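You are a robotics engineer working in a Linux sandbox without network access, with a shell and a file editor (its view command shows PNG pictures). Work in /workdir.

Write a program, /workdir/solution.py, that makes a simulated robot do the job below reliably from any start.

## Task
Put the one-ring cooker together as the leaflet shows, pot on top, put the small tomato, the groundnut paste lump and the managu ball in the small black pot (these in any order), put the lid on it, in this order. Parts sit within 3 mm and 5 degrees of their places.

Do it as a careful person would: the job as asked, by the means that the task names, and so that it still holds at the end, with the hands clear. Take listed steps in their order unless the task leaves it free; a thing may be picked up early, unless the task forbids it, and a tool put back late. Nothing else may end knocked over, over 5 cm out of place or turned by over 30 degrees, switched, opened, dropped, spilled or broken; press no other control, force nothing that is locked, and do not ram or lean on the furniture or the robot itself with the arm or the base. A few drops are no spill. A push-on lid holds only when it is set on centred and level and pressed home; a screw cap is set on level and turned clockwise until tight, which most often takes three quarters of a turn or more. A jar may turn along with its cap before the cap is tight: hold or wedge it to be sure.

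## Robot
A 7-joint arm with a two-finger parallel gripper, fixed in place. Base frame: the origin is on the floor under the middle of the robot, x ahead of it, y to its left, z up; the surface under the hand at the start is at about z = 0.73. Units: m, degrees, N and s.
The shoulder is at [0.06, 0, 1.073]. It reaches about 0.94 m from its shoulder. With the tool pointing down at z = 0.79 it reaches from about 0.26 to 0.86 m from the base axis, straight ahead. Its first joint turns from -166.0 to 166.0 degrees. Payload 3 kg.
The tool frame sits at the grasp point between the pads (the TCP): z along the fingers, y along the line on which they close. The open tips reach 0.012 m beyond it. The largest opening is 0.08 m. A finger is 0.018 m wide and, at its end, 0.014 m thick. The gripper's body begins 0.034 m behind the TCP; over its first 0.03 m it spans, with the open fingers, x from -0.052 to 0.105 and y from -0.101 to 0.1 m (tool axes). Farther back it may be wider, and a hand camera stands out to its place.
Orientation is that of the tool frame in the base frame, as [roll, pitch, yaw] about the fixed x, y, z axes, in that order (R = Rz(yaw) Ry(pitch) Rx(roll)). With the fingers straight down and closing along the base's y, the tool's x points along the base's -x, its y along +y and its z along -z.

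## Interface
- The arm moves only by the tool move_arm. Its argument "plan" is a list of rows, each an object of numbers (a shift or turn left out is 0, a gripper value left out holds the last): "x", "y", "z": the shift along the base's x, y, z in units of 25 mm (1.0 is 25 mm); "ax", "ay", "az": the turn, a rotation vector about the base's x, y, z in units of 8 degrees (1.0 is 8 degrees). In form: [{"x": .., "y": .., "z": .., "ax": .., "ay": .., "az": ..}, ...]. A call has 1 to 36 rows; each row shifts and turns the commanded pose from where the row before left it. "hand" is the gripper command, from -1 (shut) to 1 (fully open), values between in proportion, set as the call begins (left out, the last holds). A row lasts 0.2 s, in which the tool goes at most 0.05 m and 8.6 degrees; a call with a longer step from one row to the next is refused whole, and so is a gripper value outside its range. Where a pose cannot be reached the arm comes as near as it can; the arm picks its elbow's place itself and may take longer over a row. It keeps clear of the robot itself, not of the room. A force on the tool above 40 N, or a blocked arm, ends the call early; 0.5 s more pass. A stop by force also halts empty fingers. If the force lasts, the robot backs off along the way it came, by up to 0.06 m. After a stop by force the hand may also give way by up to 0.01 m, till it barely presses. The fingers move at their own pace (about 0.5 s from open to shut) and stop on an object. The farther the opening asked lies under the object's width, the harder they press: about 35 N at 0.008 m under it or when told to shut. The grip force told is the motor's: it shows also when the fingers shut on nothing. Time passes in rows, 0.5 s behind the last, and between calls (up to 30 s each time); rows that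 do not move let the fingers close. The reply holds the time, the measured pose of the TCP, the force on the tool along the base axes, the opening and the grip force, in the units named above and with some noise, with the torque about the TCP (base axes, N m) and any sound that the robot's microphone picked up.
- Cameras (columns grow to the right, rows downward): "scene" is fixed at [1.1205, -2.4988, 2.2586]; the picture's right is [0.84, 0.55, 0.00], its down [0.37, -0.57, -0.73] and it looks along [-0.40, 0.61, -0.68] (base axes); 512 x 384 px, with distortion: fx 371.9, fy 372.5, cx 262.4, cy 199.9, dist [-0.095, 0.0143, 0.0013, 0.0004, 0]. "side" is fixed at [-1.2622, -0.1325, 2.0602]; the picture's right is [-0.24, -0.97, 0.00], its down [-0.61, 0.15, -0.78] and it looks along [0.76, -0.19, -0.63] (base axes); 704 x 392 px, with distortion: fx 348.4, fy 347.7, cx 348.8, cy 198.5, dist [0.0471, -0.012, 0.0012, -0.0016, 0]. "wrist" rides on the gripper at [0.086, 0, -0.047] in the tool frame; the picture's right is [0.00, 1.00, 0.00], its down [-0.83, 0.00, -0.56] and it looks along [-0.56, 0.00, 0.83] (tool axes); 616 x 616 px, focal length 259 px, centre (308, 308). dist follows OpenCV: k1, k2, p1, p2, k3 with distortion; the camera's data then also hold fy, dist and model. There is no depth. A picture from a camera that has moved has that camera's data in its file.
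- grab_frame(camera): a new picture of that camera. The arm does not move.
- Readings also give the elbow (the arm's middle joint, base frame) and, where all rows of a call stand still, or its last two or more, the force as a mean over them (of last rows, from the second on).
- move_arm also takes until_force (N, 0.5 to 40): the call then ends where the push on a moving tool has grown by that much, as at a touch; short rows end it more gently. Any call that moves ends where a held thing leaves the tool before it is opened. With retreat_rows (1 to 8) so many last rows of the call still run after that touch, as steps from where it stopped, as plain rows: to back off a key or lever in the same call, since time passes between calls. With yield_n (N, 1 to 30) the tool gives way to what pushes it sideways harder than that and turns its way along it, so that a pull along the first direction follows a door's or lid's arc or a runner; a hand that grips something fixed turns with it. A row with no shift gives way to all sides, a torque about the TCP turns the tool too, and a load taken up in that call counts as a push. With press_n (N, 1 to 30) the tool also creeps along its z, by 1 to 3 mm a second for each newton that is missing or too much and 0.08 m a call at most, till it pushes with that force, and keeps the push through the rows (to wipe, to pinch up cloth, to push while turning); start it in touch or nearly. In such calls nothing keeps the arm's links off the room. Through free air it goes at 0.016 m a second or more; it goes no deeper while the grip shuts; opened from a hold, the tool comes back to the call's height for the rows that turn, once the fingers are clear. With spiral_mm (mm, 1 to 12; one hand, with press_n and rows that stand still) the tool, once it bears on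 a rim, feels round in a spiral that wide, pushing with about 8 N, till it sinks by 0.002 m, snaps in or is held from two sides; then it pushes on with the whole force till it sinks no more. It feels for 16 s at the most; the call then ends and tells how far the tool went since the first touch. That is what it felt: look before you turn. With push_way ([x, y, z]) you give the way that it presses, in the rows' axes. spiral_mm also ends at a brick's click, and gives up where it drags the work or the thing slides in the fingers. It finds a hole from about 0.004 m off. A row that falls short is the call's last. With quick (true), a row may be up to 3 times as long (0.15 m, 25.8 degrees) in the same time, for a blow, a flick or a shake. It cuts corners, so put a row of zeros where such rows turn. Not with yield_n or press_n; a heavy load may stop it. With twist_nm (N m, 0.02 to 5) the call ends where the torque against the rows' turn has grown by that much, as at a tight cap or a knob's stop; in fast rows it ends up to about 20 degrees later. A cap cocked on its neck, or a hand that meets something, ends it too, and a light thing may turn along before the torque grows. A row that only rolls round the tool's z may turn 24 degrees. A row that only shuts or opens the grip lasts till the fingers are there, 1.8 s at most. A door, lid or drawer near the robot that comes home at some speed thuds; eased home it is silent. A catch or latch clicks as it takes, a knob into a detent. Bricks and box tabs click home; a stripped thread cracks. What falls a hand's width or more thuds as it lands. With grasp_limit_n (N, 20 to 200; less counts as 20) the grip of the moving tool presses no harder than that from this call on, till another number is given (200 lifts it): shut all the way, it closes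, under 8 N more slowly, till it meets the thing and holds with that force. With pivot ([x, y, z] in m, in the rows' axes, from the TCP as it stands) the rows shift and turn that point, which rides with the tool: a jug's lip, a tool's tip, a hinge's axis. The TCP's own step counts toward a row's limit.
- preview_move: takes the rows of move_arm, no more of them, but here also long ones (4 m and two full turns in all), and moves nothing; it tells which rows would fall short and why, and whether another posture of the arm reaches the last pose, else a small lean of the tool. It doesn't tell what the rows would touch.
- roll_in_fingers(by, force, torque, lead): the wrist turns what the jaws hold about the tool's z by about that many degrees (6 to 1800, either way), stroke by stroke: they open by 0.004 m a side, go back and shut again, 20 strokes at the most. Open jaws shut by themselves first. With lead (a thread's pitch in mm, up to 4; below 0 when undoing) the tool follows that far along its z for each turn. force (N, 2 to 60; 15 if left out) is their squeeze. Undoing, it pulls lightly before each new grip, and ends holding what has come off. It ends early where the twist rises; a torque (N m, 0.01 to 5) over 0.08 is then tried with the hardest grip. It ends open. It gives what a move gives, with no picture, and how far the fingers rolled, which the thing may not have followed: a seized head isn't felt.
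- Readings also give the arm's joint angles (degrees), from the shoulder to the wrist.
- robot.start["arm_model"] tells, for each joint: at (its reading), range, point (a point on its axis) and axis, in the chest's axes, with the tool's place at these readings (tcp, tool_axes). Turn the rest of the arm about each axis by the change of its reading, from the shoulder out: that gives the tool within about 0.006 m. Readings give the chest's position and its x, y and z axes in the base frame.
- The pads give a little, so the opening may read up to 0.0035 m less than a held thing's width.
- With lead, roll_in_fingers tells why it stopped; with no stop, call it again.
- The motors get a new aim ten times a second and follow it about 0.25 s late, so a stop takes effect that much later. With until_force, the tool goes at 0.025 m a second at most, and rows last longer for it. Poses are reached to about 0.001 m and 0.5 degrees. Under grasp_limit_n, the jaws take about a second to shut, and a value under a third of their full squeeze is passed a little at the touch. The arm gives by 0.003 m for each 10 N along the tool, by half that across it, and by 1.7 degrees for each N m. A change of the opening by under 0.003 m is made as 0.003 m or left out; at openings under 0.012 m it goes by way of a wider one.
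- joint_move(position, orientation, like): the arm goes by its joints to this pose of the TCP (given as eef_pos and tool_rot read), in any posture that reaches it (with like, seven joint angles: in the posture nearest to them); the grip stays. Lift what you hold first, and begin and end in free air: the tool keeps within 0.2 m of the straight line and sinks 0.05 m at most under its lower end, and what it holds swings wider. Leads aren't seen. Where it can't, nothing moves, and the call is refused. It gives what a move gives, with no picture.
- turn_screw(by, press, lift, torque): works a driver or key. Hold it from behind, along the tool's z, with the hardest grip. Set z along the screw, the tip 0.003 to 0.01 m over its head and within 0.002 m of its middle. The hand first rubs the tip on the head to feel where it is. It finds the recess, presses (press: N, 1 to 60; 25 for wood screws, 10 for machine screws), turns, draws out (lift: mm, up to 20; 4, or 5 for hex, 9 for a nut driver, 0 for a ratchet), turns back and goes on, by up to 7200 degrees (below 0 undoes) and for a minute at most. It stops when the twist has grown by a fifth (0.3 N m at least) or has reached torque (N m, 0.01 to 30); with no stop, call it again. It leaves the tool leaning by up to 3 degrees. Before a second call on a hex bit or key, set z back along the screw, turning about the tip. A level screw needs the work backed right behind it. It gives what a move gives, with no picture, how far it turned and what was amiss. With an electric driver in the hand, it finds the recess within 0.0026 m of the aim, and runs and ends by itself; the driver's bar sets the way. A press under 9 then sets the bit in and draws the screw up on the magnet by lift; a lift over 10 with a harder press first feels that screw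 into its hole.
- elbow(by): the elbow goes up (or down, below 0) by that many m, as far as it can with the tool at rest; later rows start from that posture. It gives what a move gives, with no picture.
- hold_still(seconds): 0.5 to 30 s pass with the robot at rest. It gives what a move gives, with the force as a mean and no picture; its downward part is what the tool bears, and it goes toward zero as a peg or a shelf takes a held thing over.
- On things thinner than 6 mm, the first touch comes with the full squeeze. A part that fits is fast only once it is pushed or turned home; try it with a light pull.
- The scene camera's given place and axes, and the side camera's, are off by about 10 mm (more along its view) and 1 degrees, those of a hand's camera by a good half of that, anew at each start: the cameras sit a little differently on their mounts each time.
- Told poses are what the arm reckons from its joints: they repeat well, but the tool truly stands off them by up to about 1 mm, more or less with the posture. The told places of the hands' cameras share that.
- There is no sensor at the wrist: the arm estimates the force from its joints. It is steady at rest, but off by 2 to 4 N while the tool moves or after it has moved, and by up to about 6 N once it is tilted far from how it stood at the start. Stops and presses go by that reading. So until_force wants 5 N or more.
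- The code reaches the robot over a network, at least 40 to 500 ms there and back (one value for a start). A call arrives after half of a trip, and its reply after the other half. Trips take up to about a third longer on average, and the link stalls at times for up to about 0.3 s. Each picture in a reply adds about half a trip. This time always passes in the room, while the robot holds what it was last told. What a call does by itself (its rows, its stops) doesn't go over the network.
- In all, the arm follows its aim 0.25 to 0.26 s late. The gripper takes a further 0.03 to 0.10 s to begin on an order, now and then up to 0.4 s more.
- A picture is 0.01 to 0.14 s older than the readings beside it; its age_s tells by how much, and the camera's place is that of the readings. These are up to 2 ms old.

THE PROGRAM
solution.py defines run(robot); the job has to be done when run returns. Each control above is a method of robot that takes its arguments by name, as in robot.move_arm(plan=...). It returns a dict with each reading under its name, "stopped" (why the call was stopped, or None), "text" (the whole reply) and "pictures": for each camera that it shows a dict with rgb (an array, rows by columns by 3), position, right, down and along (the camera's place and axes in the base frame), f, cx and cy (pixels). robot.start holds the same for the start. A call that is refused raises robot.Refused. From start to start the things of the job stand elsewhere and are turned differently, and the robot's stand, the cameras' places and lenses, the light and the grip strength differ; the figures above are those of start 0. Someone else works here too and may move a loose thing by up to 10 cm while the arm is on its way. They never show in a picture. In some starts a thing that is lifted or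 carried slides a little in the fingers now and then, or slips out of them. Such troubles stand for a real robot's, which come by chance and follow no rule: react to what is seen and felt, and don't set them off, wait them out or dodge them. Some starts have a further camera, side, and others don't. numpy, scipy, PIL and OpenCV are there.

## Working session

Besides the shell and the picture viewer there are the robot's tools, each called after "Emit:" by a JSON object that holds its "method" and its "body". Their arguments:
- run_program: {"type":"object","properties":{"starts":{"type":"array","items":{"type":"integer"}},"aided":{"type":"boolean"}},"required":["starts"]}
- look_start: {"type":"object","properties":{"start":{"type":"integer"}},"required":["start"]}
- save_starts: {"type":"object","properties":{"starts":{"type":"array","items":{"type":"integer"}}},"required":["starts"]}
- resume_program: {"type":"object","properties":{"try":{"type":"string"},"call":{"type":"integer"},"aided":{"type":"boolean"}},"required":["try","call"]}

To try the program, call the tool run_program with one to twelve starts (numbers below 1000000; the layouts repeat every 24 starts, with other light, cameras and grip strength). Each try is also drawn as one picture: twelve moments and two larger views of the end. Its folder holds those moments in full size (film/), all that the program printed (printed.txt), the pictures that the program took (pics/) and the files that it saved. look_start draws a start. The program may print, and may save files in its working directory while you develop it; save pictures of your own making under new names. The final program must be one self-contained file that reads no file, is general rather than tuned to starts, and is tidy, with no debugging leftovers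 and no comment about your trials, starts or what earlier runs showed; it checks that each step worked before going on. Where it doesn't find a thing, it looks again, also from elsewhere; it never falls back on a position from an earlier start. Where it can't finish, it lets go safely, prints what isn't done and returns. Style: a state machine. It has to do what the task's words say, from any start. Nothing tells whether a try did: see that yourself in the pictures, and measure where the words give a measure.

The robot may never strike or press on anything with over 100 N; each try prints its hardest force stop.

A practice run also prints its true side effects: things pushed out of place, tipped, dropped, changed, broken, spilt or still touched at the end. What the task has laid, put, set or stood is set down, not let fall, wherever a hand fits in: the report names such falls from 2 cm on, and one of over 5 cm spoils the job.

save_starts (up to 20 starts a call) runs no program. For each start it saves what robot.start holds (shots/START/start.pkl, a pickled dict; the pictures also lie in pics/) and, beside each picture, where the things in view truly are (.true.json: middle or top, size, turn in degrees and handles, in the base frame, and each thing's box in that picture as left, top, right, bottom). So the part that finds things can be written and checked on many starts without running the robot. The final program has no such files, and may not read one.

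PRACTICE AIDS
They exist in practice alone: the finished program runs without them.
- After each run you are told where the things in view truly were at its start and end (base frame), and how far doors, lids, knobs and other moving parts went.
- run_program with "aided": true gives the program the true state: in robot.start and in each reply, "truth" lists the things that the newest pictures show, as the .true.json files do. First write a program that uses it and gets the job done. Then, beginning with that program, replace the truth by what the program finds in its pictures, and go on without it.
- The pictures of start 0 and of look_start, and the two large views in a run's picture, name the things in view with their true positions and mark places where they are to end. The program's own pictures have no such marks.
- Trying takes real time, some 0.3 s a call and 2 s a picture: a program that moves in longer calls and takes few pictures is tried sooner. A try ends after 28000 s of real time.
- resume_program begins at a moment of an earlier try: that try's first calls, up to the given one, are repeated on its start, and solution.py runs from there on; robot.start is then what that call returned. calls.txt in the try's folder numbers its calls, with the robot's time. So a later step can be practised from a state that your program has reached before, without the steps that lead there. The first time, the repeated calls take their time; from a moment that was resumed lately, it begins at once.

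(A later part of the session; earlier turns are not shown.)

View /workdir/v/a.png

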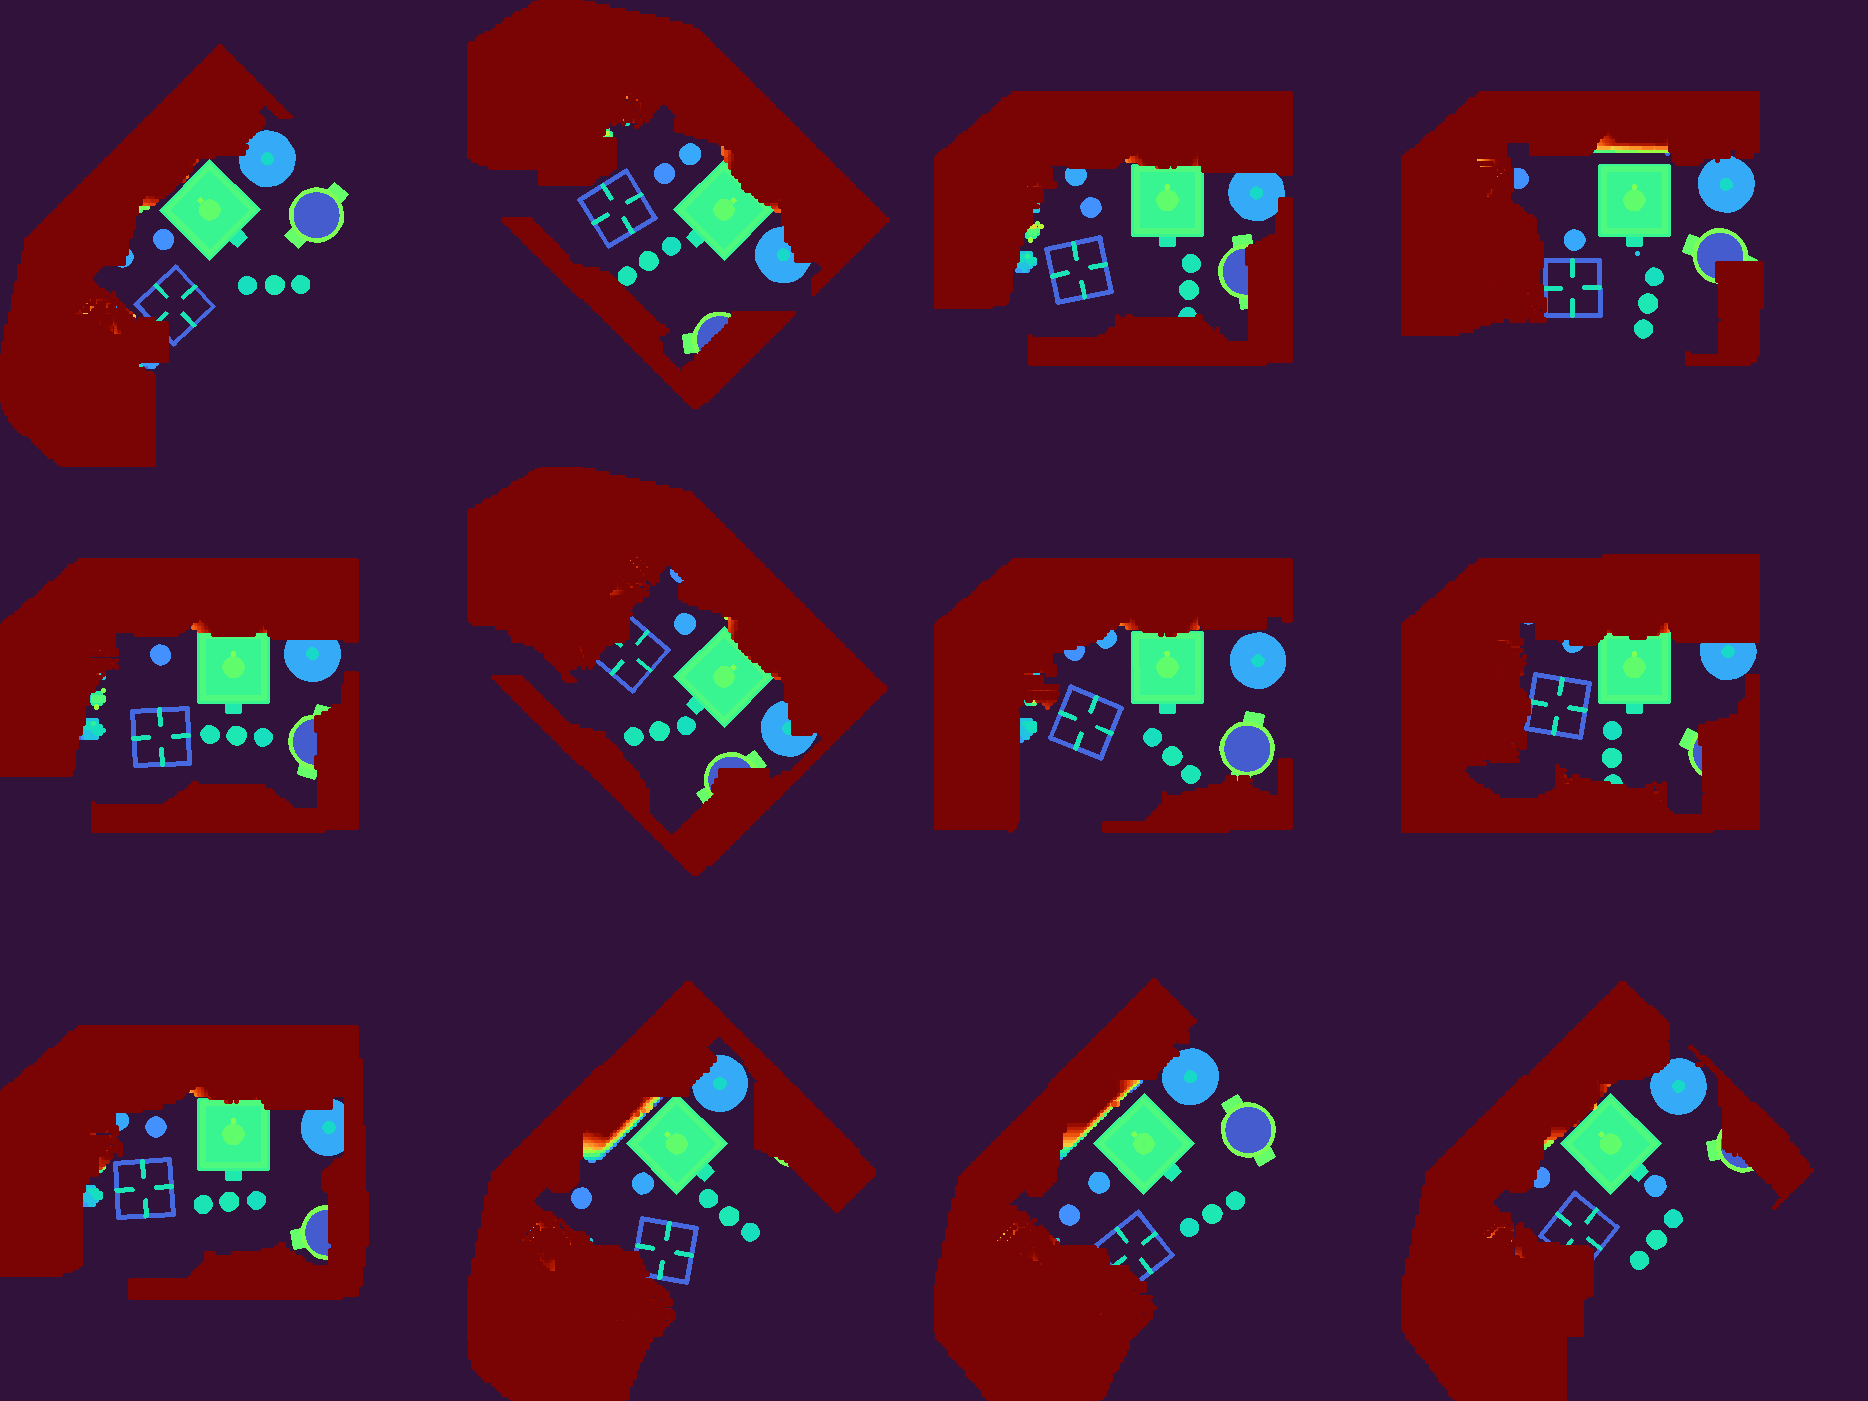

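```bash
cd /workdir; ls; wc -l src/*.py; cat src/a_geometry.py src/b_models.py
```

```text
dev
mont.py
pics
runs
shots
show.py
solution.py
src
start0
v
  114 src/a_geometry.py
  124 src/b_models.py
  291 src/c_vision.py
  230 src/d_plan.py
   66 src/e_arm.py
  436 src/f_job.py
 1261 total
"""Builds the one-ring cooker as its leaflet shows, fills the pot and puts the lid on.

Things are found in the wrist camera's pictures by their colours, and measured by fitting the
outlines of simple models. A state machine takes them one by one: locate, plan, approach, grasp,
carry, set down, verify. Units: m, N and degrees.
"""
from collections import Counter
from dataclasses import dataclass, field
from enum import Enum, auto
from functools import cached_property
from itertools import product

import cv2
import numpy as np
from scipy.spatial import ConvexHull
from scipy.spatial.transform import Rotation

TABLE = 0.73
SHOULDER = np.array([0.06, 0.0, 1.073])
UP = np.array([0.0, 0.0, 1.0])
FINGERS_DOWN = np.diag([-1.0, 1.0, -1.0])


# ------------------------------------------------------------------ geometry

def unit(angle):
    return np.array([np.cos(np.radians(angle)), np.sin(np.radians(angle)), 0.0])


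def wrap(angle, period=360.0):
    return (angle + period / 2) % period - period / 2


def turn(vector):
    return Rotation.from_rotvec(vector, degrees=True).as_matrix()


def azimuth(point):
    return np.degrees(np.arctan2(point[1] - SHOULDER[1], point[0] - SHOULDER[0]))


def polar(angle, radius, z):
    return np.array([*(SHOULDER + radius * unit(angle))[:2], z])


def gap(a, b):
    return np.linalg.norm(a[:2] - b[:2])


@dataclass
class Pose:
    p: np.ndarray
    R: np.ndarray = field(default_factory=lambda: np.eye(3))

    def __matmul__(self, other):
        return Pose(self(other.p), self.R @ other.R)

    def __call__(self, points):
        return np.asarray(points) @ self.R.T + self.p

    def inverse(self):
        return Pose(-self.p @ self.R, self.R.T)

    def raised(self, height):
        return Pose(self.p + height * UP, self.R)

    def angle_to(self, other):
        return np.degrees(Rotation.from_matrix(other.R @ self.R.T).magnitude())

    @property
    def yaw(self):
        return np.degrees(np.arctan2(self.R[1, 0] - self.R[0, 1], self.R[0, 0] + self.R[1, 1]))

    @property
    def tilt(self):
        return np.degrees(np.arccos(np.clip(self.R[2, 2], -1, 1)))


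def level(point, yaw=0.0):
    return Pose(np.array(point, float), turn(yaw * UP))


def hand_pose(point, spin, pitch=0.0, roll=0.0):
    """The tool spun about the vertical, pitched (camera up) and rolled over one finger."""
    return Pose(np.array(point, float), turn(spin * UP) @ FINGERS_DOWN @ turn([roll, pitch, 0]))


def ring(radius, z, count=48):
    angles = np.arange(count) * 2 * np.pi / count
    return np.c_[radius * np.cos(angles), radius * np.sin(angles), np.full(count, z)]


def lathe(*profile, count=48):
    return np.vstack([ring(radius, z, count) for radius, z in profile])


def box(xs, ys, zs, rounding=0.0):
    corners = np.array(list(product(xs, ys, zs)), float)
    if not rounding:
        return corners
    signs = np.sign(corners - corners.mean(0))
    ways = np.array([w for w in product((0, 0.5, 1), repeat=3) if max(w) == 1])
    ways /= np.linalg.norm(ways, axis=1, keepdims=True)
    return (corners[:, None] + signs[:, None] * rounding * (ways - 1)).reshape(-1, 3)


def ball(width, height):
    angles = np.radians(np.arange(-75, 76, 15))
    return lathe(*zip(width / 2 * np.cos(angles), height / 2 * (1 + np.sin(angles))), count=24)


def around(count, *clouds):
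    return [cloud @ turn(360 / count * k * UP).T for k in range(count) for cloud in clouds]


# ------------------------------------------------------------------ what the things look like

# Colours beside the table's, as log(G/R), log(B/G), log(G): mean and spread.
PAINTS = {
    'table': ((-0.01, 0.01, 0.0), (0.04, 0.04, 0.35)),
    'steel': ((-0.17, 0.22, 0.1), (0.035, 0.045, 0.3)),
    'black': ((-0.12, 0.25, -1.15), (0.08, 0.13, 0.4)),
    'brown': ((-0.54, -0.13, -0.5), (0.08, 0.11, 0.3)),
    'white': ((-0.20, 0.11, 0.3), (0.035, 0.04, 0.3)),
    'red': ((-1.05, -0.23, -0.7), (0.22, 0.15, 0.3)),
    'leaf': ((-0.04, -0.12, -0.6), (0.06, 0.09, 0.25)),
    'tan': ((-0.38, -0.07, 0.08), (0.04, 0.05, 0.25)),
}

# Weights of R, G and B under which the inside of an outline is brighter than its outside.
BLUER, DULLER, DARKER, REDDER = (0, 0, 1), (0, 0, -1), (0, -1, 0), (1, -1, 0)


def band(inner, outer):
    return lambda x, y: (np.hypot(x, y) >= inner) & (np.hypot(x, y) <= outer)


def frame(inner, outer):
    return lambda x, y: np.abs(np.maximum(abs(x), abs(y)) - (inner + outer) / 2) <= (outer - inner) / 2


def bars(start, end, half_width, both=False):
    def along_x(x, y):
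        return (abs(x) >= start) & (abs(x) <= end) & (abs(y) <= half_width)
    return lambda x, y: along_x(x, y) | (both & along_x(y, x))


@dataclass
class Edge:
    """A convex point cloud whose outline shows in a picture, up to the height `below`."""
    cloud: np.ndarray
    contrast: tuple
    below: float = 1.0


def holds(cloud, other):
    middle = (other.min(0) + other.max(0)) / 2
    return bool(np.all((middle > cloud.min(0) - 0.002) & (middle < cloud.max(0) + 0.002)))


class Kind:
    """A thing's model, with its origin in the middle of its foot.

    solids: convex point clouds that make up its body.
    edges: the outlines by which it is measured; it strays from them by about `roughness`.
    marks: (paint, height, region) as seen from above; 'ground' is whatever it rests on.
    period: the turn after which it looks the same; 0 for a round thing.
    """

    def __init__(self, name, solids, edges, marks, period=0, roughness=0.0003):
        self.name, self.solids, self.edges, self.marks = name, solids, edges, marks
        self.period, self.roughness = period, roughness
        self.points = np.vstack(solids)
        self.height = self.points[:, 2].max()
        self.radius = np.hypot(*self.points[:, :2].T).max()
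        self.faces = [np.unique(ConvexHull(s).equations.round(6), axis=0) for s in solids]
        self.apart = [[not (holds(s, e.cloud) or holds(e.cloud, s)) for s in solids] for e in edges]


def food(name, paint, contrast, width, height, roughness):
    marks = [(paint, 0.7 * height, band(0, 0.018)), ('ground', 0.5 * height, band(0.033, 0.042))]
    return Kind(name, [ball(width, height)], [Edge(ball(width, height), contrast)], marks, roughness=roughness)


BOARD, DECK, RING_TOP = 0.008, 0.058, 0.070
POT_RIM, POT_HEIGHT, POT_FLOOR, POT_INSIDE = 0.0773, 0.078, 0.004, 0.072
LID_KNOB = lathe((0.0155, 0.031), (0.0155, 0.039))

COOKER = Kind(
    'cooker',
    solids=[box((-0.105, 0.105), (-0.105, 0.105), (0, DECK)),
            *around(4, box((0.088, 0.097), (-0.097, 0.097), (DECK, 0.065))),
            box((-0.135, -0.105), (-0.02, 0.02), (0.008, 0.048)),
            lathe((0.029, DECK), (0.029, RING_TOP), count=16),
            box((0.036, 0.044), (-0.004, 0.004), (DECK, 0.079))],
    edges=[Edge(box((-0.105, 0.105), (-0.105, 0.105), (0.008, DECK), rounding=0.009), REDDER),
           Edge(ring(0.0292, RING_TOP), BLUER)],
    marks=[('brown', DECK, frame(0.088, 0.102)), ('ground', 0.03, frame(0.125, 0.145))], period=90)
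CROWN = Kind(
    'burner crown',
    solids=[lathe((0.02, 0), (0.029, 0.008), (0.029, 0.021), count=16)],
    edges=[Edge(ring(0.0285, 0.021), BLUER), Edge(ring(0.0185, 0.021), DULLER)],
    marks=[('steel', 0.021, band(0, 0.027)), ('ground', 0.015, band(0.034, 0.044))])
CAP = Kind(
    'burner cap',
    solids=[lathe((0.017, 0), (0.028, 0.006), (0.028, 0.015), count=16)],
    edges=[Edge(lathe((0.0278, 0.007), (0.0278, 0.0133)), DARKER)],
    marks=[('black', 0.014, band(0, 0.025)), ('ground', 0.01, band(0.033, 0.043))])
SUPPORT = Kind(
    'pan support',
    solids=around(4, box((0.079, 0.085), (-0.085, 0.085), (0, 0.006)),
                  box((0.034, 0.085), (-0.003, 0.003), (0.034, 0.046)),
                  box((0.079, 0.085), (-0.003, 0.003), (0.006, 0.034))),
    edges=[Edge(bar, DARKER) for bar in around(4, box((0.0785, 0.0848), (-0.085, 0.085), (0.0003, 0.006), 0.001),
                                               box((0.035, 0.0845), (-0.0025, 0.0025), (0.0345, 0.0455), 0.001))],
    marks=[('black', 0.004, frame(0.079, 0.085)), ('black', 0.042, bars(0.038, 0.08, 0.003, both=True)),
           ('ground', 0.004, frame(0.05, 0.07))], period=90)
POT = Kind(
    'pot',
    solids=[lathe((0.075, 0), (0.079, POT_HEIGHT), count=24),
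            *around(2, box((0.078, 0.107), (-0.026, 0.026), (0.06, 0.072)))],
    edges=[Edge(ring(0.0754, 0.0773), DULLER),
           Edge(lathe((0.073, 0.002), (0.0803, POT_HEIGHT)), DARKER, below=0.066),
           *[Edge(bar, DARKER) for bar in around(2, box((0.099, 0.1066), (-0.021, 0.021), (0.063, 0.0705), 0.0036))]],
    marks=[('black', POT_HEIGHT, band(0, 0.072)), ('ground', POT_HEIGHT, band(0.085, 0.097)),
           ('black', 0.068, bars(0.099, 0.107, 0.02))], period=180)
LID = Kind(
    'lid',
    solids=[lathe((0.072, 0), (0.081, 0.007), (0.081, 0.01), (0.016, 0.022), count=24), LID_KNOB[::3]],
    edges=[Edge(ring(0.0812, 0.0088), BLUER), Edge(LID_KNOB, DARKER)],
    marks=[('steel', 0.012, band(0.045, 0.076)), ('black', 0.039, band(0, 0.012)),
           ('ground', 0.009, band(0.086, 0.098))])
TOMATO = food('tomato', 'red', REDDER, 0.049, 0.038, 0.001)
PASTE = food('groundnut paste', 'tan', (1, 0, -1), 0.048, 0.034, 0.0012)
MANAGU = food('managu ball', 'leaf', (0, 0.6, -1), 0.052, 0.040, 0.0016)
FOODS = (MANAGU, TOMATO, PASTE)
JOB = (CROWN, CAP, SUPPORT, POT, *FOODS, LID)
```

```bash
cd /workdir; cat src/c_vision.py
```

```text
# ------------------------------------------------------------------ pictures

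def fingers(opening):
    """The two fingers as point clouds in the tool frame."""
    y = opening / 2
    one = np.vstack([box((-0.009, 0.009), (y, y + 0.012), (-0.01, 0.011)),
                     box((-0.011, 0.011), (y + 0.004, y + 0.026), (-0.04, -0.034))])
    return [one, one * [1, -1, 1]]


class Lens:
    """What all pictures share: the camera's true pose in its told frame, and the table's colour."""

    def __init__(self):
        self.mount = Pose(np.zeros(3))
        self.calibrated = False
        self.table = None


class View:
    """One picture of the wrist camera."""

    def __init__(self, picture, tool, opening, lens):
        u, _, v = np.linalg.svd(np.array([picture[k] for k in ('right', 'down', 'along')]).T)
        self.told = Pose(np.array(picture['position'], float), u @ v)
        self.tool, self.opening, self.lens, self.f = tool, opening, lens, picture['f']
        self.centre = np.array([picture['cx'], picture['cy']]) - 0.5
        self.rgb = np.asarray(picture['rgb'], np.float32)
        self.mask_hand()

    @property
    def camera(self):
        return self.told @ self.lens.mount

    def project(self, points):
        q = self.camera.inverse()(points)
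        return np.where(q[..., 2:] > 0.01, q[..., :2] / np.maximum(q[..., 2:], 0.01) * self.f + self.centre, -1e4)

    def mask_hand(self):
        hand = np.zeros(self.rgb.shape[:2], np.uint8)
        for part in (*fingers(self.opening), box((-0.03, 0.022), (-0.1, 0.1), (-0.036, -0.035))):
            cv2.fillConvexPoly(hand, cv2.convexHull(np.int32(self.project(self.tool(part)))), 1)
        size = 11 if self.lens.calibrated else 55
        self.clear = 1 - np.float32(cv2.dilate(hand, np.ones((size, size), np.uint8)))

    @cached_property
    def colour(self):
        r, g, b = cv2.split(np.log(cv2.GaussianBlur(self.rgb, (0, 0), 0.7) + 4))
        return np.dstack([g - r, b - g, g])

    @cached_property
    def paints(self):
        """For every pixel, how likely each paint is."""
        colour = self.colour - np.float32(self.lens.table)
        odds = {paint: (1 + np.square((colour - np.float32(mean)) / np.float32(spread)).sum(2) / 8) ** -5
                for paint, (mean, spread) in PAINTS.items()}
        total = sum(odds.values()) + 0.004
        return {paint: value / total for paint, value in odds.items()}


def sample(image, pixels, method=cv2.INTER_LINEAR):
    """The image at a grid of pixels; 0 outside it."""
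    return cv2.remap(image, np.float32(pixels), None, method)


def hidden(eye, points, pose, faces, margin=0.0015):
    """Which points a convex solid covers as seen from the eye."""
    into = pose.inverse()
    start = into(eye)
    outside = faces[:, :3] @ start + faces[:, 3] - margin
    rate = (into(points) - start) @ faces[:, :3].T
    when = -outside / np.where(abs(rate) < 1e-9, 1e-9, rate)
    return np.where(rate < 0, when, 0).max(1) < np.where(rate >= 0, when, 1).min(1).clip(max=1)


def through_mouth(eye, points, pot):
    """Which points inside the pot show through its mouth."""
    start, ends = pot.inverse()(eye), pot.inverse()(points)
    crossing = start + (ends - start) * (POT_HEIGHT - start[2]) / (ends[:, 2:] - start[2])
    return np.hypot(*crossing[:, :2].T) < POT_INSIDE


def in_pot(pose, pot):
    return gap(pose.p, pot.p) < 0.065 and pot.p[2] - 0.01 < pose.p[2] < pot.p[2] + 0.045


def outline(view, cloud):
    """Points along a convex cloud's outline, with their pixels and outward normals."""
    corners = view.project(cloud)
    if corners.min() <= -1e4:
        return np.zeros((0, 3)), np.zeros((0, 2)), np.zeros((0, 2))
    first = cv2.convexHull(np.float32(corners), returnPoints=False)[:, 0]
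    second = np.roll(first, -1)
    sides = corners[second] - corners[first]
    lengths = np.linalg.norm(sides, axis=1)
    ends = np.cumsum(lengths)
    walk = np.arange(1, ends[-1], max(2.5, min(ends[-1] / 150, 8)))
    k = np.searchsorted(ends, walk)
    share = ((ends[k] - walk) / lengths[k])[:, None]
    points = cloud[first[k]] * share + cloud[second[k]] * (1 - share)
    return points, view.project(points), sides[k, ::-1] * [1, -1] / lengths[k, None]


def find_edges(view, pixels, normals, contrast, span):
    """How far along each normal, within `span` pixels, the edge lies (nan where there is none)."""
    steps = np.arange(-np.ceil(span) - 1.5, np.ceil(span) + 1.6, 0.5)
    across = pixels[:, None] + steps[None, :, None] * normals[:, None]
    sideways = normals[:, None, ::-1] * [1, -1]
    profile = sum(sample(view.rgb, across + k * sideways, cv2.INTER_CUBIC) for k in (-1, 0, 1)) @ np.float32(contrast) / 3
    slope, steps = profile[:, :-2] - profile[:, 2:], steps[1:-1]
    peaks = (slope[:, 1:-1] >= slope[:, :-2]) & (slope[:, 1:-1] >= slope[:, 2:]) & (slope[:, 1:-1] > 2.5)
    merit = peaks * np.sqrt(abs(slope[:, 1:-1])) / (1 + (steps[1:-1] / span) ** 2)
    best = merit.argmax(1) + 1
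    a, b, c = (slope[np.arange(len(best)), best + k] for k in (-1, 0, 1))
    return np.where(peaks.any(1), steps[best] + 0.25 * (a - c) / np.minimum(a - 2 * b + c, -1e-6), np.nan)


def trace(view, kind, poses, reach):
    """Pairs the visible outline of a thing with edges in the picture, up to `reach` away.

    Returns the outline's points, pixel normals, edge offsets and the pixels per metre there.
    """
    pose, eye, found = poses[kind], view.camera.p, [np.zeros((0, 7))]
    for edge, apart in zip(kind.edges, kind.apart):
        points, pixels, normals = outline(view, pose(edge.cloud))
        if not len(points):
            continue
        seen = (sample(view.clear, pixels[None])[0] > 0.99) & (abs(pixels - view.centre) < view.centre - 6).all(1)
        seen &= pose.inverse()(points)[:, 2] < edge.below
        for other, there in poses.items():
            rays = points - eye
            miss = np.linalg.norm(np.cross(rays, there.p - eye), axis=1) / np.linalg.norm(rays, axis=1)
            for k, faces in enumerate(other.faces):
                near = seen & (miss < np.hypot(other.radius, other.height) + 0.002)
                if near.any() and (other is not kind or apart[k]):
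                    inside = other is POT and kind in FOODS and in_pot(pose, there)
                    seen[near] = through_mouth(eye, points[near], there) if inside else ~hidden(eye, points[near], there, faces)
        if seen.sum() > 3:
            points, pixels, normals = points[seen], pixels[seen], normals[seen]
            scale = view.f / ((points - eye) @ view.camera.R[:, 2])
            span = np.clip(max(reach, 3 * kind.roughness) * np.median(scale), 1.5, 30)
            offsets = find_edges(view, pixels, normals, edge.contrast, span)
            found.append(np.c_[points, normals, offsets, scale])
    found = np.vstack(found)
    return found[:, :3], found[:, 3:5], found[:, 5], found[:, 6]


@dataclass
class Leeway:
    """How far a pose may be off, along and about the axes of `about` (the thing's own if left out)."""
    shifts: tuple = (0.01, 0.01, 1e-5)
    turns: tuple = (1e-3, 1e-3, 1e-3)
    about: Pose = None

    @property
    def stiffness(self):
        return np.array([*self.shifts, *np.radians(self.turns)]) ** -2.0


def resting(kind):
    return Leeway(turns=(1e-3, 1e-3, 5 if kind.period else 1e-3))


def askew(kind):
    return Leeway((0.01, 0.01, 0.01), (10, 10, 5 if kind.period else 1e-3))


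def agreement(views, kind, poses):
    """The share of a thing's visible outline that lies on an edge, and how many points were tried."""
    traces = [trace(view, kind, poses, 0.001) for view in views]
    hits = np.concatenate([abs(offsets) < 2 * np.hypot(0.4, kind.roughness * scale) for _, _, offsets, scale in traces])
    return hits.sum() / max(len(hits), 25), len(hits)


def fit(views, poses, free, reach, calibrate=False):
    """The poses after the things in `free` (kind: leeway) are moved until their outlines lie on the edges.

    `reach` is how far off they may be. With `calibrate`, the camera's mount is fitted as well.
    """
    poses, lens = dict(poses), views[0].lens
    frames = {kind: leeway.about or poses[kind] for kind, leeway in free.items()}
    mount = Leeway((0.01,) * 3, (1,) * 3) if calibrate else Leeway((1e-7,) * 3)
    stiffness = np.concatenate([leeway.stiffness for leeway in (*free.values(), mount)])
    total = np.zeros(len(stiffness))
    for span in (reach, reach, reach / 2, max(reach / 4, 0.001), 0.001, 0.001):
        table = []
        for (n, kind), view in product(enumerate(free), views):
            points, normals, offsets, scale = trace(view, kind, poses, span)
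            q = view.camera.inverse()(points)
            slope = np.c_[normals, -(normals * q[:, :2]).sum(1) / q[:, 2]] * scale[:, None]
            pull = slope @ view.camera.R.T @ frames[kind].R
            rows = np.zeros((len(points), len(total)))
            rows[:, 6 * n:6 * n + 6] = np.c_[pull, np.cross(frames[kind].inverse()(points), pull)]
            rows[:, -6:] = -np.c_[slope, np.cross(q, slope)]
            table.append(np.c_[rows, offsets, np.hypot(0.4, kind.roughness * scale), span * scale / 4])
        table = np.vstack(table)
        table = table[np.isfinite(table[:, -3])]
        rows, (offsets, noise, spread) = table[:, :-3], table[:, -3:].T
        step = np.zeros(len(total))
        for soften in (3, 2, 1, 1, 1):
            misfit = (offsets - rows @ step) / np.maximum(noise, soften * spread)
            weighted = rows.T * 0.2 / (noise * (1 + misfit ** 2)) ** 2
            step = np.linalg.solve(weighted @ rows + np.diag(stiffness), weighted @ offsets - stiffness * total)
        total += step
        changes = [Pose(change[:3], turn(np.degrees(change[3:]))) for change in step.reshape(-1, 6)]
        for kind, change in zip(free, changes):
            poses[kind] = frames[kind] @ change @ frames[kind].inverse() @ poses[kind]
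            frames[kind] = frames[kind] @ change
        if calibrate:
            lens.mount = lens.mount @ changes[-1]
    return poses


def by_its_teeth(view, poses):
    """The crown's pose, turned about its axis so that its x lies in a gap between two teeth."""
    angles = np.linspace(0, 2 * np.pi, 480, endpoint=False)
    pixels = view.project(poses[CROWN](ring(0.0285, CROWN.height, len(angles))))[None]
    light = sample(view.rgb[..., 2], pixels)[0]
    ripple = (light - np.roll(light, 10)) * sample(view.clear, pixels)[0]
    teeth = np.degrees(np.angle(ripple @ np.exp(24j * angles))) / 24
    return poses[CROWN] @ level(np.zeros(3), wrap(teeth + 7.5, 15))


class Sheet:
    """A square grid over the table."""

    def __init__(self, centre, half, cell):
        self.cell, self.size = cell, 2 * int(half / cell) + 1
        self.corner = np.array(centre[:2]) - self.size // 2 * cell
        self.xy = self.corner + cell * np.indices((self.size, self.size)).transpose(1, 2, 0)

    def index(self, points):
        return np.clip(np.rint((points[..., :2] - self.corner) / self.cell).astype(int), 0, self.size - 1)

    def pixels(self, view, z):
        return view.project(np.dstack([self.xy, np.full(self.xy.shape[:2], z)]))

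    def painted(self, views, paints, z):
        """How likely one of the paints is at the height z of each cell, and whether the cell was seen."""
        amount = weight = 0
        for view in views:
            pixels = self.pixels(view, z)
            rise = view.camera.p[2] - z
            steepness = rise / np.hypot(np.linalg.norm(self.xy - view.camera.p[:2], axis=2), rise)
            trust = sample(view.clear, pixels) * steepness ** 4 * (steepness > 0.4)
            amount = amount + trust * sample(sum(view.paints[paint] for paint in paints), pixels)
            weight = weight + trust
        return np.float32(amount / np.maximum(weight, 1e-6)), np.float32(weight > 1e-3)


def spot(views, kind, near, within, rest, ground):
    """The places that look most like the thing resting at a height on some ground: [(likeness, pose)]."""
    cell = 0.004 if kind.period else 0.003
    sheet, patch = Sheet(near, within + kind.radius + 0.025, cell), Sheet((0, 0), kind.radius + 0.025, cell)
    layers = [sheet.painted(views, ground if paint == 'ground' else [paint], rest + z) for paint, z, _ in kind.marks]
    yaws = np.arange(0, kind.period or 1, 4)
    scores = np.ones((len(yaws), sheet.size, sheet.size))
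    for score, yaw in zip(scores, yaws):
        x, y = (patch.xy @ turn(yaw * UP)[:2, :2]).transpose(2, 0, 1)
        for (amount, seen), (_, _, region) in zip(layers, kind.marks):
            stencil = np.float32(region(x, y) / region(x, y).sum())
            hit, shown = (cv2.filter2D(a, -1, stencil, borderType=cv2.BORDER_CONSTANT) for a in (amount * seen, seen))
            score *= hit / np.maximum(shown, 0.6)
    best, found = scores.max(0) * (np.linalg.norm(sheet.xy - near[:2], axis=2) < within), []
    for _ in range(3):
        at = np.unravel_index(best.argmax(), best.shape)
        found.append((best[at], level([*sheet.xy[at], rest], yaws[scores[:, at[0], at[1]].argmax()])))
        best[np.linalg.norm(sheet.xy - sheet.xy[at], axis=2) < 0.045] = 0
    return found


def has_bore(views, kind, pose):
    """Whether a disc has a dark hole in its middle, as the mill's burrs have."""
    top, depths = pose([0, 0, kind.height]), []
    patch = Sheet(top, 0.012, 0.001)
    middle = np.linalg.norm(patch.xy - top[:2], axis=2) < 0.007
    for view in views:
        pixels, ray = patch.pixels(view, top[2]), view.camera.p - top
        if sample(view.clear, pixels).min() > 0.99 and ray[2] > 0.7 * np.linalg.norm(ray):
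            light = sample(view.colour[..., 2], pixels)
            depths.append(np.median(light[~middle]) - light[middle].min())
    return bool(depths) and np.median(depths) > 0.3


def table_colour(views):
    """The colour of the green table top, or None if the pictures show too little of it."""
    colours = np.vstack([view.colour[::4, ::4].reshape(-1, 3) for view in views])
    green = colours[(colours[:, 0] > 0.08) & (colours[:, 1] < 0.08) & (colours[:, 2] > 3.5)]
    return np.median(green, axis=0) if len(green) > 1500 else None
```

```bash
cd /workdir; cat src/d_plan.py src/e_arm.py
```

```text
# ------------------------------------------------------------------ room for the hand

class Clutter:
    """Whatever else stands on the table: the space that no picture has shown to be empty."""

    def __init__(self, centre):
        self.sheet = Sheet(centre, 0.7, 0.01)
        self.levels = TABLE + np.arange(0, 0.32, 0.012)
        self.filled = np.ones((self.sheet.size, self.sheet.size, len(self.levels)), bool)

    def carve(self, view, poses):
        """Empties what lies in front of the bare table or above a known thing in this picture."""
        floor = np.where(view.paints['table'] + view.paints['leaf'] > 0.4, 0, np.inf).astype(np.float32)
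        for kind, pose in sorted(poses.items(), key=lambda item: item[1].p[2] + item[0].height):
            for corners in (pose(solid) for solid in kind.solids):
                pixels = view.project(corners)
                if pixels.min() > -1e4:
                    hull, top = cv2.convexHull(np.int32(pixels)), corners[:, 2].max()
                    cv2.fillConvexPoly(floor, hull, top)
                    cv2.polylines(floor, [hull], True, top, 7)
        floor = cv2.dilate(np.where(view.clear > 0, floor, np.inf).astype(np.float32), np.ones((7, 7)))
        i, j, k = np.nonzero(self.filled)
        u, v = np.rint(view.project(np.c_[self.sheet.xy[i, j], self.levels[k]])).astype(int).T
        shown = (u >= 0) & (u < floor.shape[1]) & (v >= 0) & (v < floor.shape[0])
        i, j, k, u, v = (a[shown] for a in (i, j, k, u, v))
        self.filled[i, j, k] = self.levels[k] < floor[v, u]

    def forget(self, poses):
        """Takes the known things, and the blind corners beside them, out of the clutter."""
        for kind, pose in poses.items():
            patch = np.zeros(self.filled.shape[:2], np.uint8)
            cv2.fillConvexPoly(patch, cv2.convexHull(self.sheet.index(pose(kind.points))[:, ::-1].astype(np.int32)), 1)
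            near = cv2.distanceTransform(1 - patch, cv2.DIST_L2, 3) * self.sheet.cell < (0.05 if kind in FOODS else 0.025)
            self.filled &= ~(near[..., None] & (self.levels < pose.p[2] + kind.height + 0.04))

    def heights(self):
        """The top of the clutter that stands on the table, for each cell."""
        table = np.zeros(self.filled.shape[:2], np.uint8)
        bare = cv2.erode(np.uint8(~self.filled[..., 0]), np.ones((3, 3)))
        _, patches, stats, _ = cv2.connectedComponentsWithStats(bare)
        largest = patches == 1 + stats[1:, cv2.CC_STAT_AREA].argmax()
        cv2.fillConvexPoly(table, cv2.convexHull(cv2.findNonZero(np.uint8(largest))), 1)
        top = np.where(self.filled[..., :3].any(2) & (table > 0), TABLE, 0.0)
        for z, filled in zip(self.levels, self.filled.transpose(2, 0, 1)):
            top[filled & (table > 0) & (cv2.dilate(top, np.ones((3, 3))) > z - 0.03)] = z + 0.006
        return top


def lattice(xs, ys, z, pitch=0.01):
    return np.array(list(product(*(np.linspace(a, b, int((b - a) / pitch) + 2) for a, b in (xs, ys)), [z])))


HAND_BODY = np.vstack([lattice((-0.022, 0.022), (-0.101, 0.101), -0.034),
                       lattice((0.022, 0.105), (-0.045, 0.045), -0.034),
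                       *[lattice((x, x), (-0.101, 0.101), z) for x, z in ((0.034, -0.045), (-0.034, -0.045))],
                       *[lattice((x, x), (-0.101, 0.101), z) for x in (-0.034, 0.034) for z in (-0.075, -0.1)],
                       lattice((-0.052, -0.052), (-0.06, 0.06), -0.055), lattice((0.11, 0.11), (-0.045, 0.045), -0.08),
                       lathe((0.055, -0.11), (0.06, -0.14), (0.06, -0.17), count=16)])
WRIST_BALL = lathe((0.02, -0.065), (0.048, -0.048), (0.068, 0), count=10)
FULL_STRETCH = 0.714


def finger_points(opening):
    one = np.vstack([lattice((-0.009, 0.009), (opening / 2, opening / 2 + thick), z, 0.005)
                     for thick, z in ((0.013, 0.012), (0.016, -0.005), (0.022, -0.02), (0.028, -0.034))])
    return np.vstack([one, one * [1, -1, 1]])


def wrist_of(tool):
    """The point in which the wrist's axes cross."""
    along = tool.R[:, 2]
    flange = tool.p - 0.207 * along - SHOULDER
    outward = flange - flange @ along * along
    return SHOULDER + flange - 0.088 * outward / np.linalg.norm(outward)


def stretch(tool):
    return np.linalg.norm(wrist_of(tool) - SHOULDER)


def spin_and_lean(tool):
    """The tool's spin, counted within the last joint's range, and its lean in its own axes."""
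    swing = Rotation.align_vectors([tool.R[:, 2]], [-UP])[0].as_matrix()
    middle = azimuth(tool.p) + 45
    spin = middle + wrap(Pose(tool.p, swing.T @ tool.R @ FINGERS_DOWN).yaw - middle)
    return spin, Rotation.from_matrix(hand_pose(tool.p, spin).R.T @ tool.R).as_rotvec(degrees=True)


def course(tool):
    """A pose as azimuth, radius, height, spin, pitch and roll: what changes evenly on a move."""
    spin, (roll, pitch, _) = spin_and_lean(tool)
    return np.array([azimuth(tool.p), gap(tool.p, SHOULDER), tool.p[2], spin, pitch, roll])


def between(start, end, shares):
    """Poses on the way from one to another, on an arc round the shoulder and drawn in where out of reach."""
    a, b, path = course(start), course(end), []
    for share in shares:
        heading, radius, z, *angles = a + share * (b - a)
        excess = stretch(hand_pose(polar(heading, radius, z), *angles)) - FULL_STRETCH - 0.003
        path.append(hand_pose(polar(heading, radius - 1.1 * max(0, excess), z), *angles))
    return path


def arm_points(tool, extra):
    """Points on the underside of the hand, the wrist and the forearm, with `extra` ones of the tool frame."""
    wrist = wrist_of(tool)
    joints = (tool.p - 0.207 * tool.R[:, 2], wrist, wrist + 0.15 * (SHOULDER - wrist), wrist + 0.3 * (SHOULDER - wrist))
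    return np.vstack([tool(HAND_BODY), tool(extra), *(joint + WRIST_BALL for joint in joints)])


class Terrain:
    """The height of everything on the table, swollen by a few margins."""
    MARGINS = (0.003, 0.006, 0.012, 0.021)

    def __init__(self, clutter, poses):
        self.sheet = Sheet(clutter.sheet.xy.mean((0, 1)), 0.7, 0.003)
        height = np.float32(clutter.heights()[tuple(clutter.sheet.index(self.sheet.xy).transpose(2, 0, 1))])
        for kind, pose in poses.items():
            for corners in (pose(solid) for solid in kind.solids):
                layer = np.zeros_like(height)
                cv2.fillConvexPoly(layer, cv2.convexHull(self.sheet.index(corners)[:, ::-1].astype(np.int32)),
                                   corners[:, 2].max())
                if kind is POT:
                    layer[np.linalg.norm(self.sheet.xy - pose.p[:2], axis=2) < POT_INSIDE] = pose.p[2] + POT_FLOOR
                np.maximum(height, layer, out=height)
        sizes = [2 * round(margin / self.sheet.cell) + 1 for margin in self.MARGINS]
        self.swollen = np.array([cv2.dilate(height, cv2.getStructuringElement(cv2.MORPH_ELLIPSE, (size, size))) + margin
                                 for size, margin in zip(sizes, self.MARGINS)])

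    def shortfall(self, points):
        """How far the points would have to rise to keep each margin."""
        i, j = self.sheet.index(points).T
        return (self.swollen[:, i, j] - points[:, 2]).max(1)

    def cost(self, tool, opening):
        """How awkward a pose of the hand is; infinite where it is out of reach or touches something."""
        reach = max(stretch(tool), stretch(tool.raised(0.08)))
        twist = abs(wrap(Pose(tool.p, tool.R @ FINGERS_DOWN).yaw - azimuth(tool.p) - 45))
        if reach > FULL_STRETCH or twist > 152:
            return np.inf
        tight = self.shortfall(arm_points(tool, finger_points(opening))) > 0
        if tight[0] or tool(HAND_BODY)[:, 2].min() < TABLE + 0.012:
            return np.inf
        return tight @ (0, 3, 1.5, 0.7) + max(0, reach - 0.695) * 60 + max(0, twist - 125) * 0.05


# ------------------------------------------------------------------ ways to hold the things

@dataclass
class Grasp:
    hand: Pose
    opening: float
    cost: float


def pinches(contact, lowest, opening, spins, pitches, rolls=(0,)):
    """Grasps with the pads' lower middle on a point of the thing and their tips above `lowest`."""
    for spin, pitch, roll in product(spins, pitches, rolls):
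        hand = hand_pose(contact, spin, pitch, roll) @ Pose(np.array([0, 0, -0.005]))
        hand = hand.raised(max(0, lowest - hand(finger_points(opening))[:, 2].min()))
        yield Grasp(hand, opening, 0.025 * abs(pitch) + 0.5 * abs(roll))


def ways_to_hold():
    spins, pitches = range(0, 360, 10), (-15, -8, 0, 8, 15, 22, 29, 36, 43)
    ways = {CROWN: [*pinches((0, 0, 0.0125), 0.003, 0.074, spins, pitches, (-3, 0, 3))],
            CAP: [*pinches((0, 0, 0.0105), 0.0025, 0.072, spins, pitches, (-3, 0, 3))],
            LID: [*pinches((0, 0, 0.030), 0.0225, 0.052, spins, pitches)], SUPPORT: [], POT: []}
    for kind in FOODS:
        ways[kind] = [*pinches((0, 0, kind.height / 2 + 0.002), 0.004, 2 * kind.radius + 0.013, spins, pitches[:7])]
    for side in range(0, 360, 90):
        ways[SUPPORT] += pinches(0.046 * unit(side) + 0.036 * UP, 0, 0.026, (side, side + 180), pitches[1:7])
    for side, camera in product([*range(40, 141, 10), *range(220, 321, 10)], (90, -90)):
        hand = hand_pose(POT_RIM * unit(side) + (POT_HEIGHT - 0.018) * UP, side + camera)
        ways[POT].append(Grasp(hand, 0.03, 0.015 * abs(wrap(side - camera / 90 * 50, 180))))
    return ways


@dataclass
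class Seat:
    """Where a part belongs: centred on its parents, so high above the first one's foot and so turned against it."""
    parents: tuple
    height: float
    yaw: float = 0
    period: float = 0


SEATS = {CROWN: Seat((COOKER,), 0.062, 0, 15), CAP: Seat((CROWN,), 0.014), SUPPORT: Seat((COOKER,), DECK, 0, 90),
         POT: Seat((COOKER, SUPPORT), 0.104, 90, 180), LID: Seat((POT,), 0.072)}
HELD_WIDTH = {CROWN: 0.057, CAP: 0.0545, SUPPORT: 0.0055, POT: 0.005, LID: 0.031}
FOOD_SQUEEZE = {TOMATO: 2.0, MANAGU: 2.0, PASTE: 1.3}


def seat(kind, poses, yaw):
    """The pose in which a part belongs that is nearest to the given yaw."""
    place = SEATS[kind]
    base, middle = poses[place.parents[0]], np.mean([poses[parent].p for parent in place.parents], axis=0)
    if place.period:
        yaw += wrap(base.yaw + place.yaw - yaw, place.period)
    return level([*middle[:2], base.p[2] + place.height], yaw)


def release_opening(kind):
    return 2 * kind.radius + 0.005 if kind in FOODS else HELD_WIDTH[kind] + 0.015


def landings(kind, hand, poses, terrain):
    """Poses of the hand in which the thing it holds is at its place: [(cost, pose)]."""
    opening = release_opening(kind)
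    if kind not in FOODS:
        tools = [seat(kind, poses, yaw) @ hand for yaw in range(0, 360, SEATS[kind].period or 15)]
        return [(terrain.cost(tool, opening), tool) for tool in tools]
    pot, found = poses[POT], []
    others = [poses[other].p for other in FOODS if other is not kind and other in poses and in_pot(poses[other], pot)]
    for radius, side in [(0, 0), *product((0.02, 0.036), range(0, 360, 15))]:
        point = pot.p + radius * unit(side) + (POT_HEIGHT - 0.0305) * UP
        gaps = np.array([gap(point, other) for other in others])
        crowding = 1000 * np.maximum(0, 0.054 - gaps).sum() + 40 * abs(gaps - 0.063).sum() + 60 * (0.036 - radius)
        for spin in range(side, side + 360, 180 if radius > 0.03 else 30):
            found.append((crowding + terrain.cost(hand_pose(point, spin), opening), hand_pose(point, spin)))
    return found


def looking_at(point, distance, spin, pitch=0.0):
    """The pose of the hand that shows a point in the middle of the picture."""
    aim = hand_pose(point, spin, pitch)
    return aim @ Pose(-np.array([0.086, 0, -0.047]) - distance * np.array([-0.562, 0, 0.827]))


# ------------------------------------------------------------------ the arm

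class Arm:
    """Moves the robot between poses and keeps its last readings."""

    def __init__(self, robot):
        self.robot = robot
        self.note(robot.start)

    def note(self, reply):
        self.tool = Pose(np.array(reply['eef_pos'], float),
                         Rotation.from_euler('xyz', reply['tool_rot'], degrees=True).as_matrix())
        self.opening, self.squeeze, self.stopped = reply['opening'], reply['finger_force'], reply.get('stopped')
        return reply

    def follow(self, path, **options):
        """Runs through the poses, one to a row, and comes to rest. False if it was stopped."""
        rows = []
        for before, after in zip([self.tool, *path], path):
            rotation = Rotation.from_matrix(after.R @ before.R.T).as_rotvec(degrees=True)
            values = [*(after.p - before.p) / 0.025, *rotation / 8]
            rows.append(dict(zip(('x', 'y', 'z', 'ax', 'ay', 'az'), map(float, values))))
        rows += [{}, {}]
        for first in range(0, len(rows), 36):
            self.note(self.robot.move_arm(plan=rows[first:first + 36], **options))
            if self.stopped:
                return False
        return True

    def go(self, *targets, pace=0.04, **options):
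        """Goes through the targets, at most `pace` metres to a row. True if it arrived."""
        path = []
        for start, end in zip([self.tool, *targets], targets):
            a, b = course(start), course(end)
            length = np.linalg.norm((b - a)[:3] * [np.radians(max(a[1], b[1])), 1, 1])
            turning = abs(b[3] - a[3]) + np.linalg.norm((b - a)[4:])
            steps = np.ones(int(max(length / pace, turning / 7.5)) + 1)
            if len(steps) > 1 and pace > 0.005:
                steps = np.r_[0.5, steps[1:], 0.5]
            path += between(start, end, np.cumsum(steps) / steps.sum())
        return self.follow(path, **options) and self.near(targets[-1], 0.004, 2.5)

    def near(self, target, distance, angle):
        return np.linalg.norm(self.tool.p - target.p) < distance and self.tool.angle_to(target) < angle

    def settle(self, target):
        """Goes to a nearby pose as exactly as the arm can."""
        for _ in range(3):
            if not self.go(target, pace=0.01):
                return False
            if self.near(target, 0.0005, 0.4):
                break
        return True

    def set_opening(self, width):
        self.note(self.robot.move_arm(plan=[{}] * 3, hand=grip_command(width)))

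    def picture(self, lens):
        reply = self.note(self.robot.grab_frame(camera='wrist'))
        return View(reply['pictures']['wrist'], self.tool, self.opening, lens)


def grip_command(width):
    return float(np.clip(width / 0.04 - 1, -1, 1))
```

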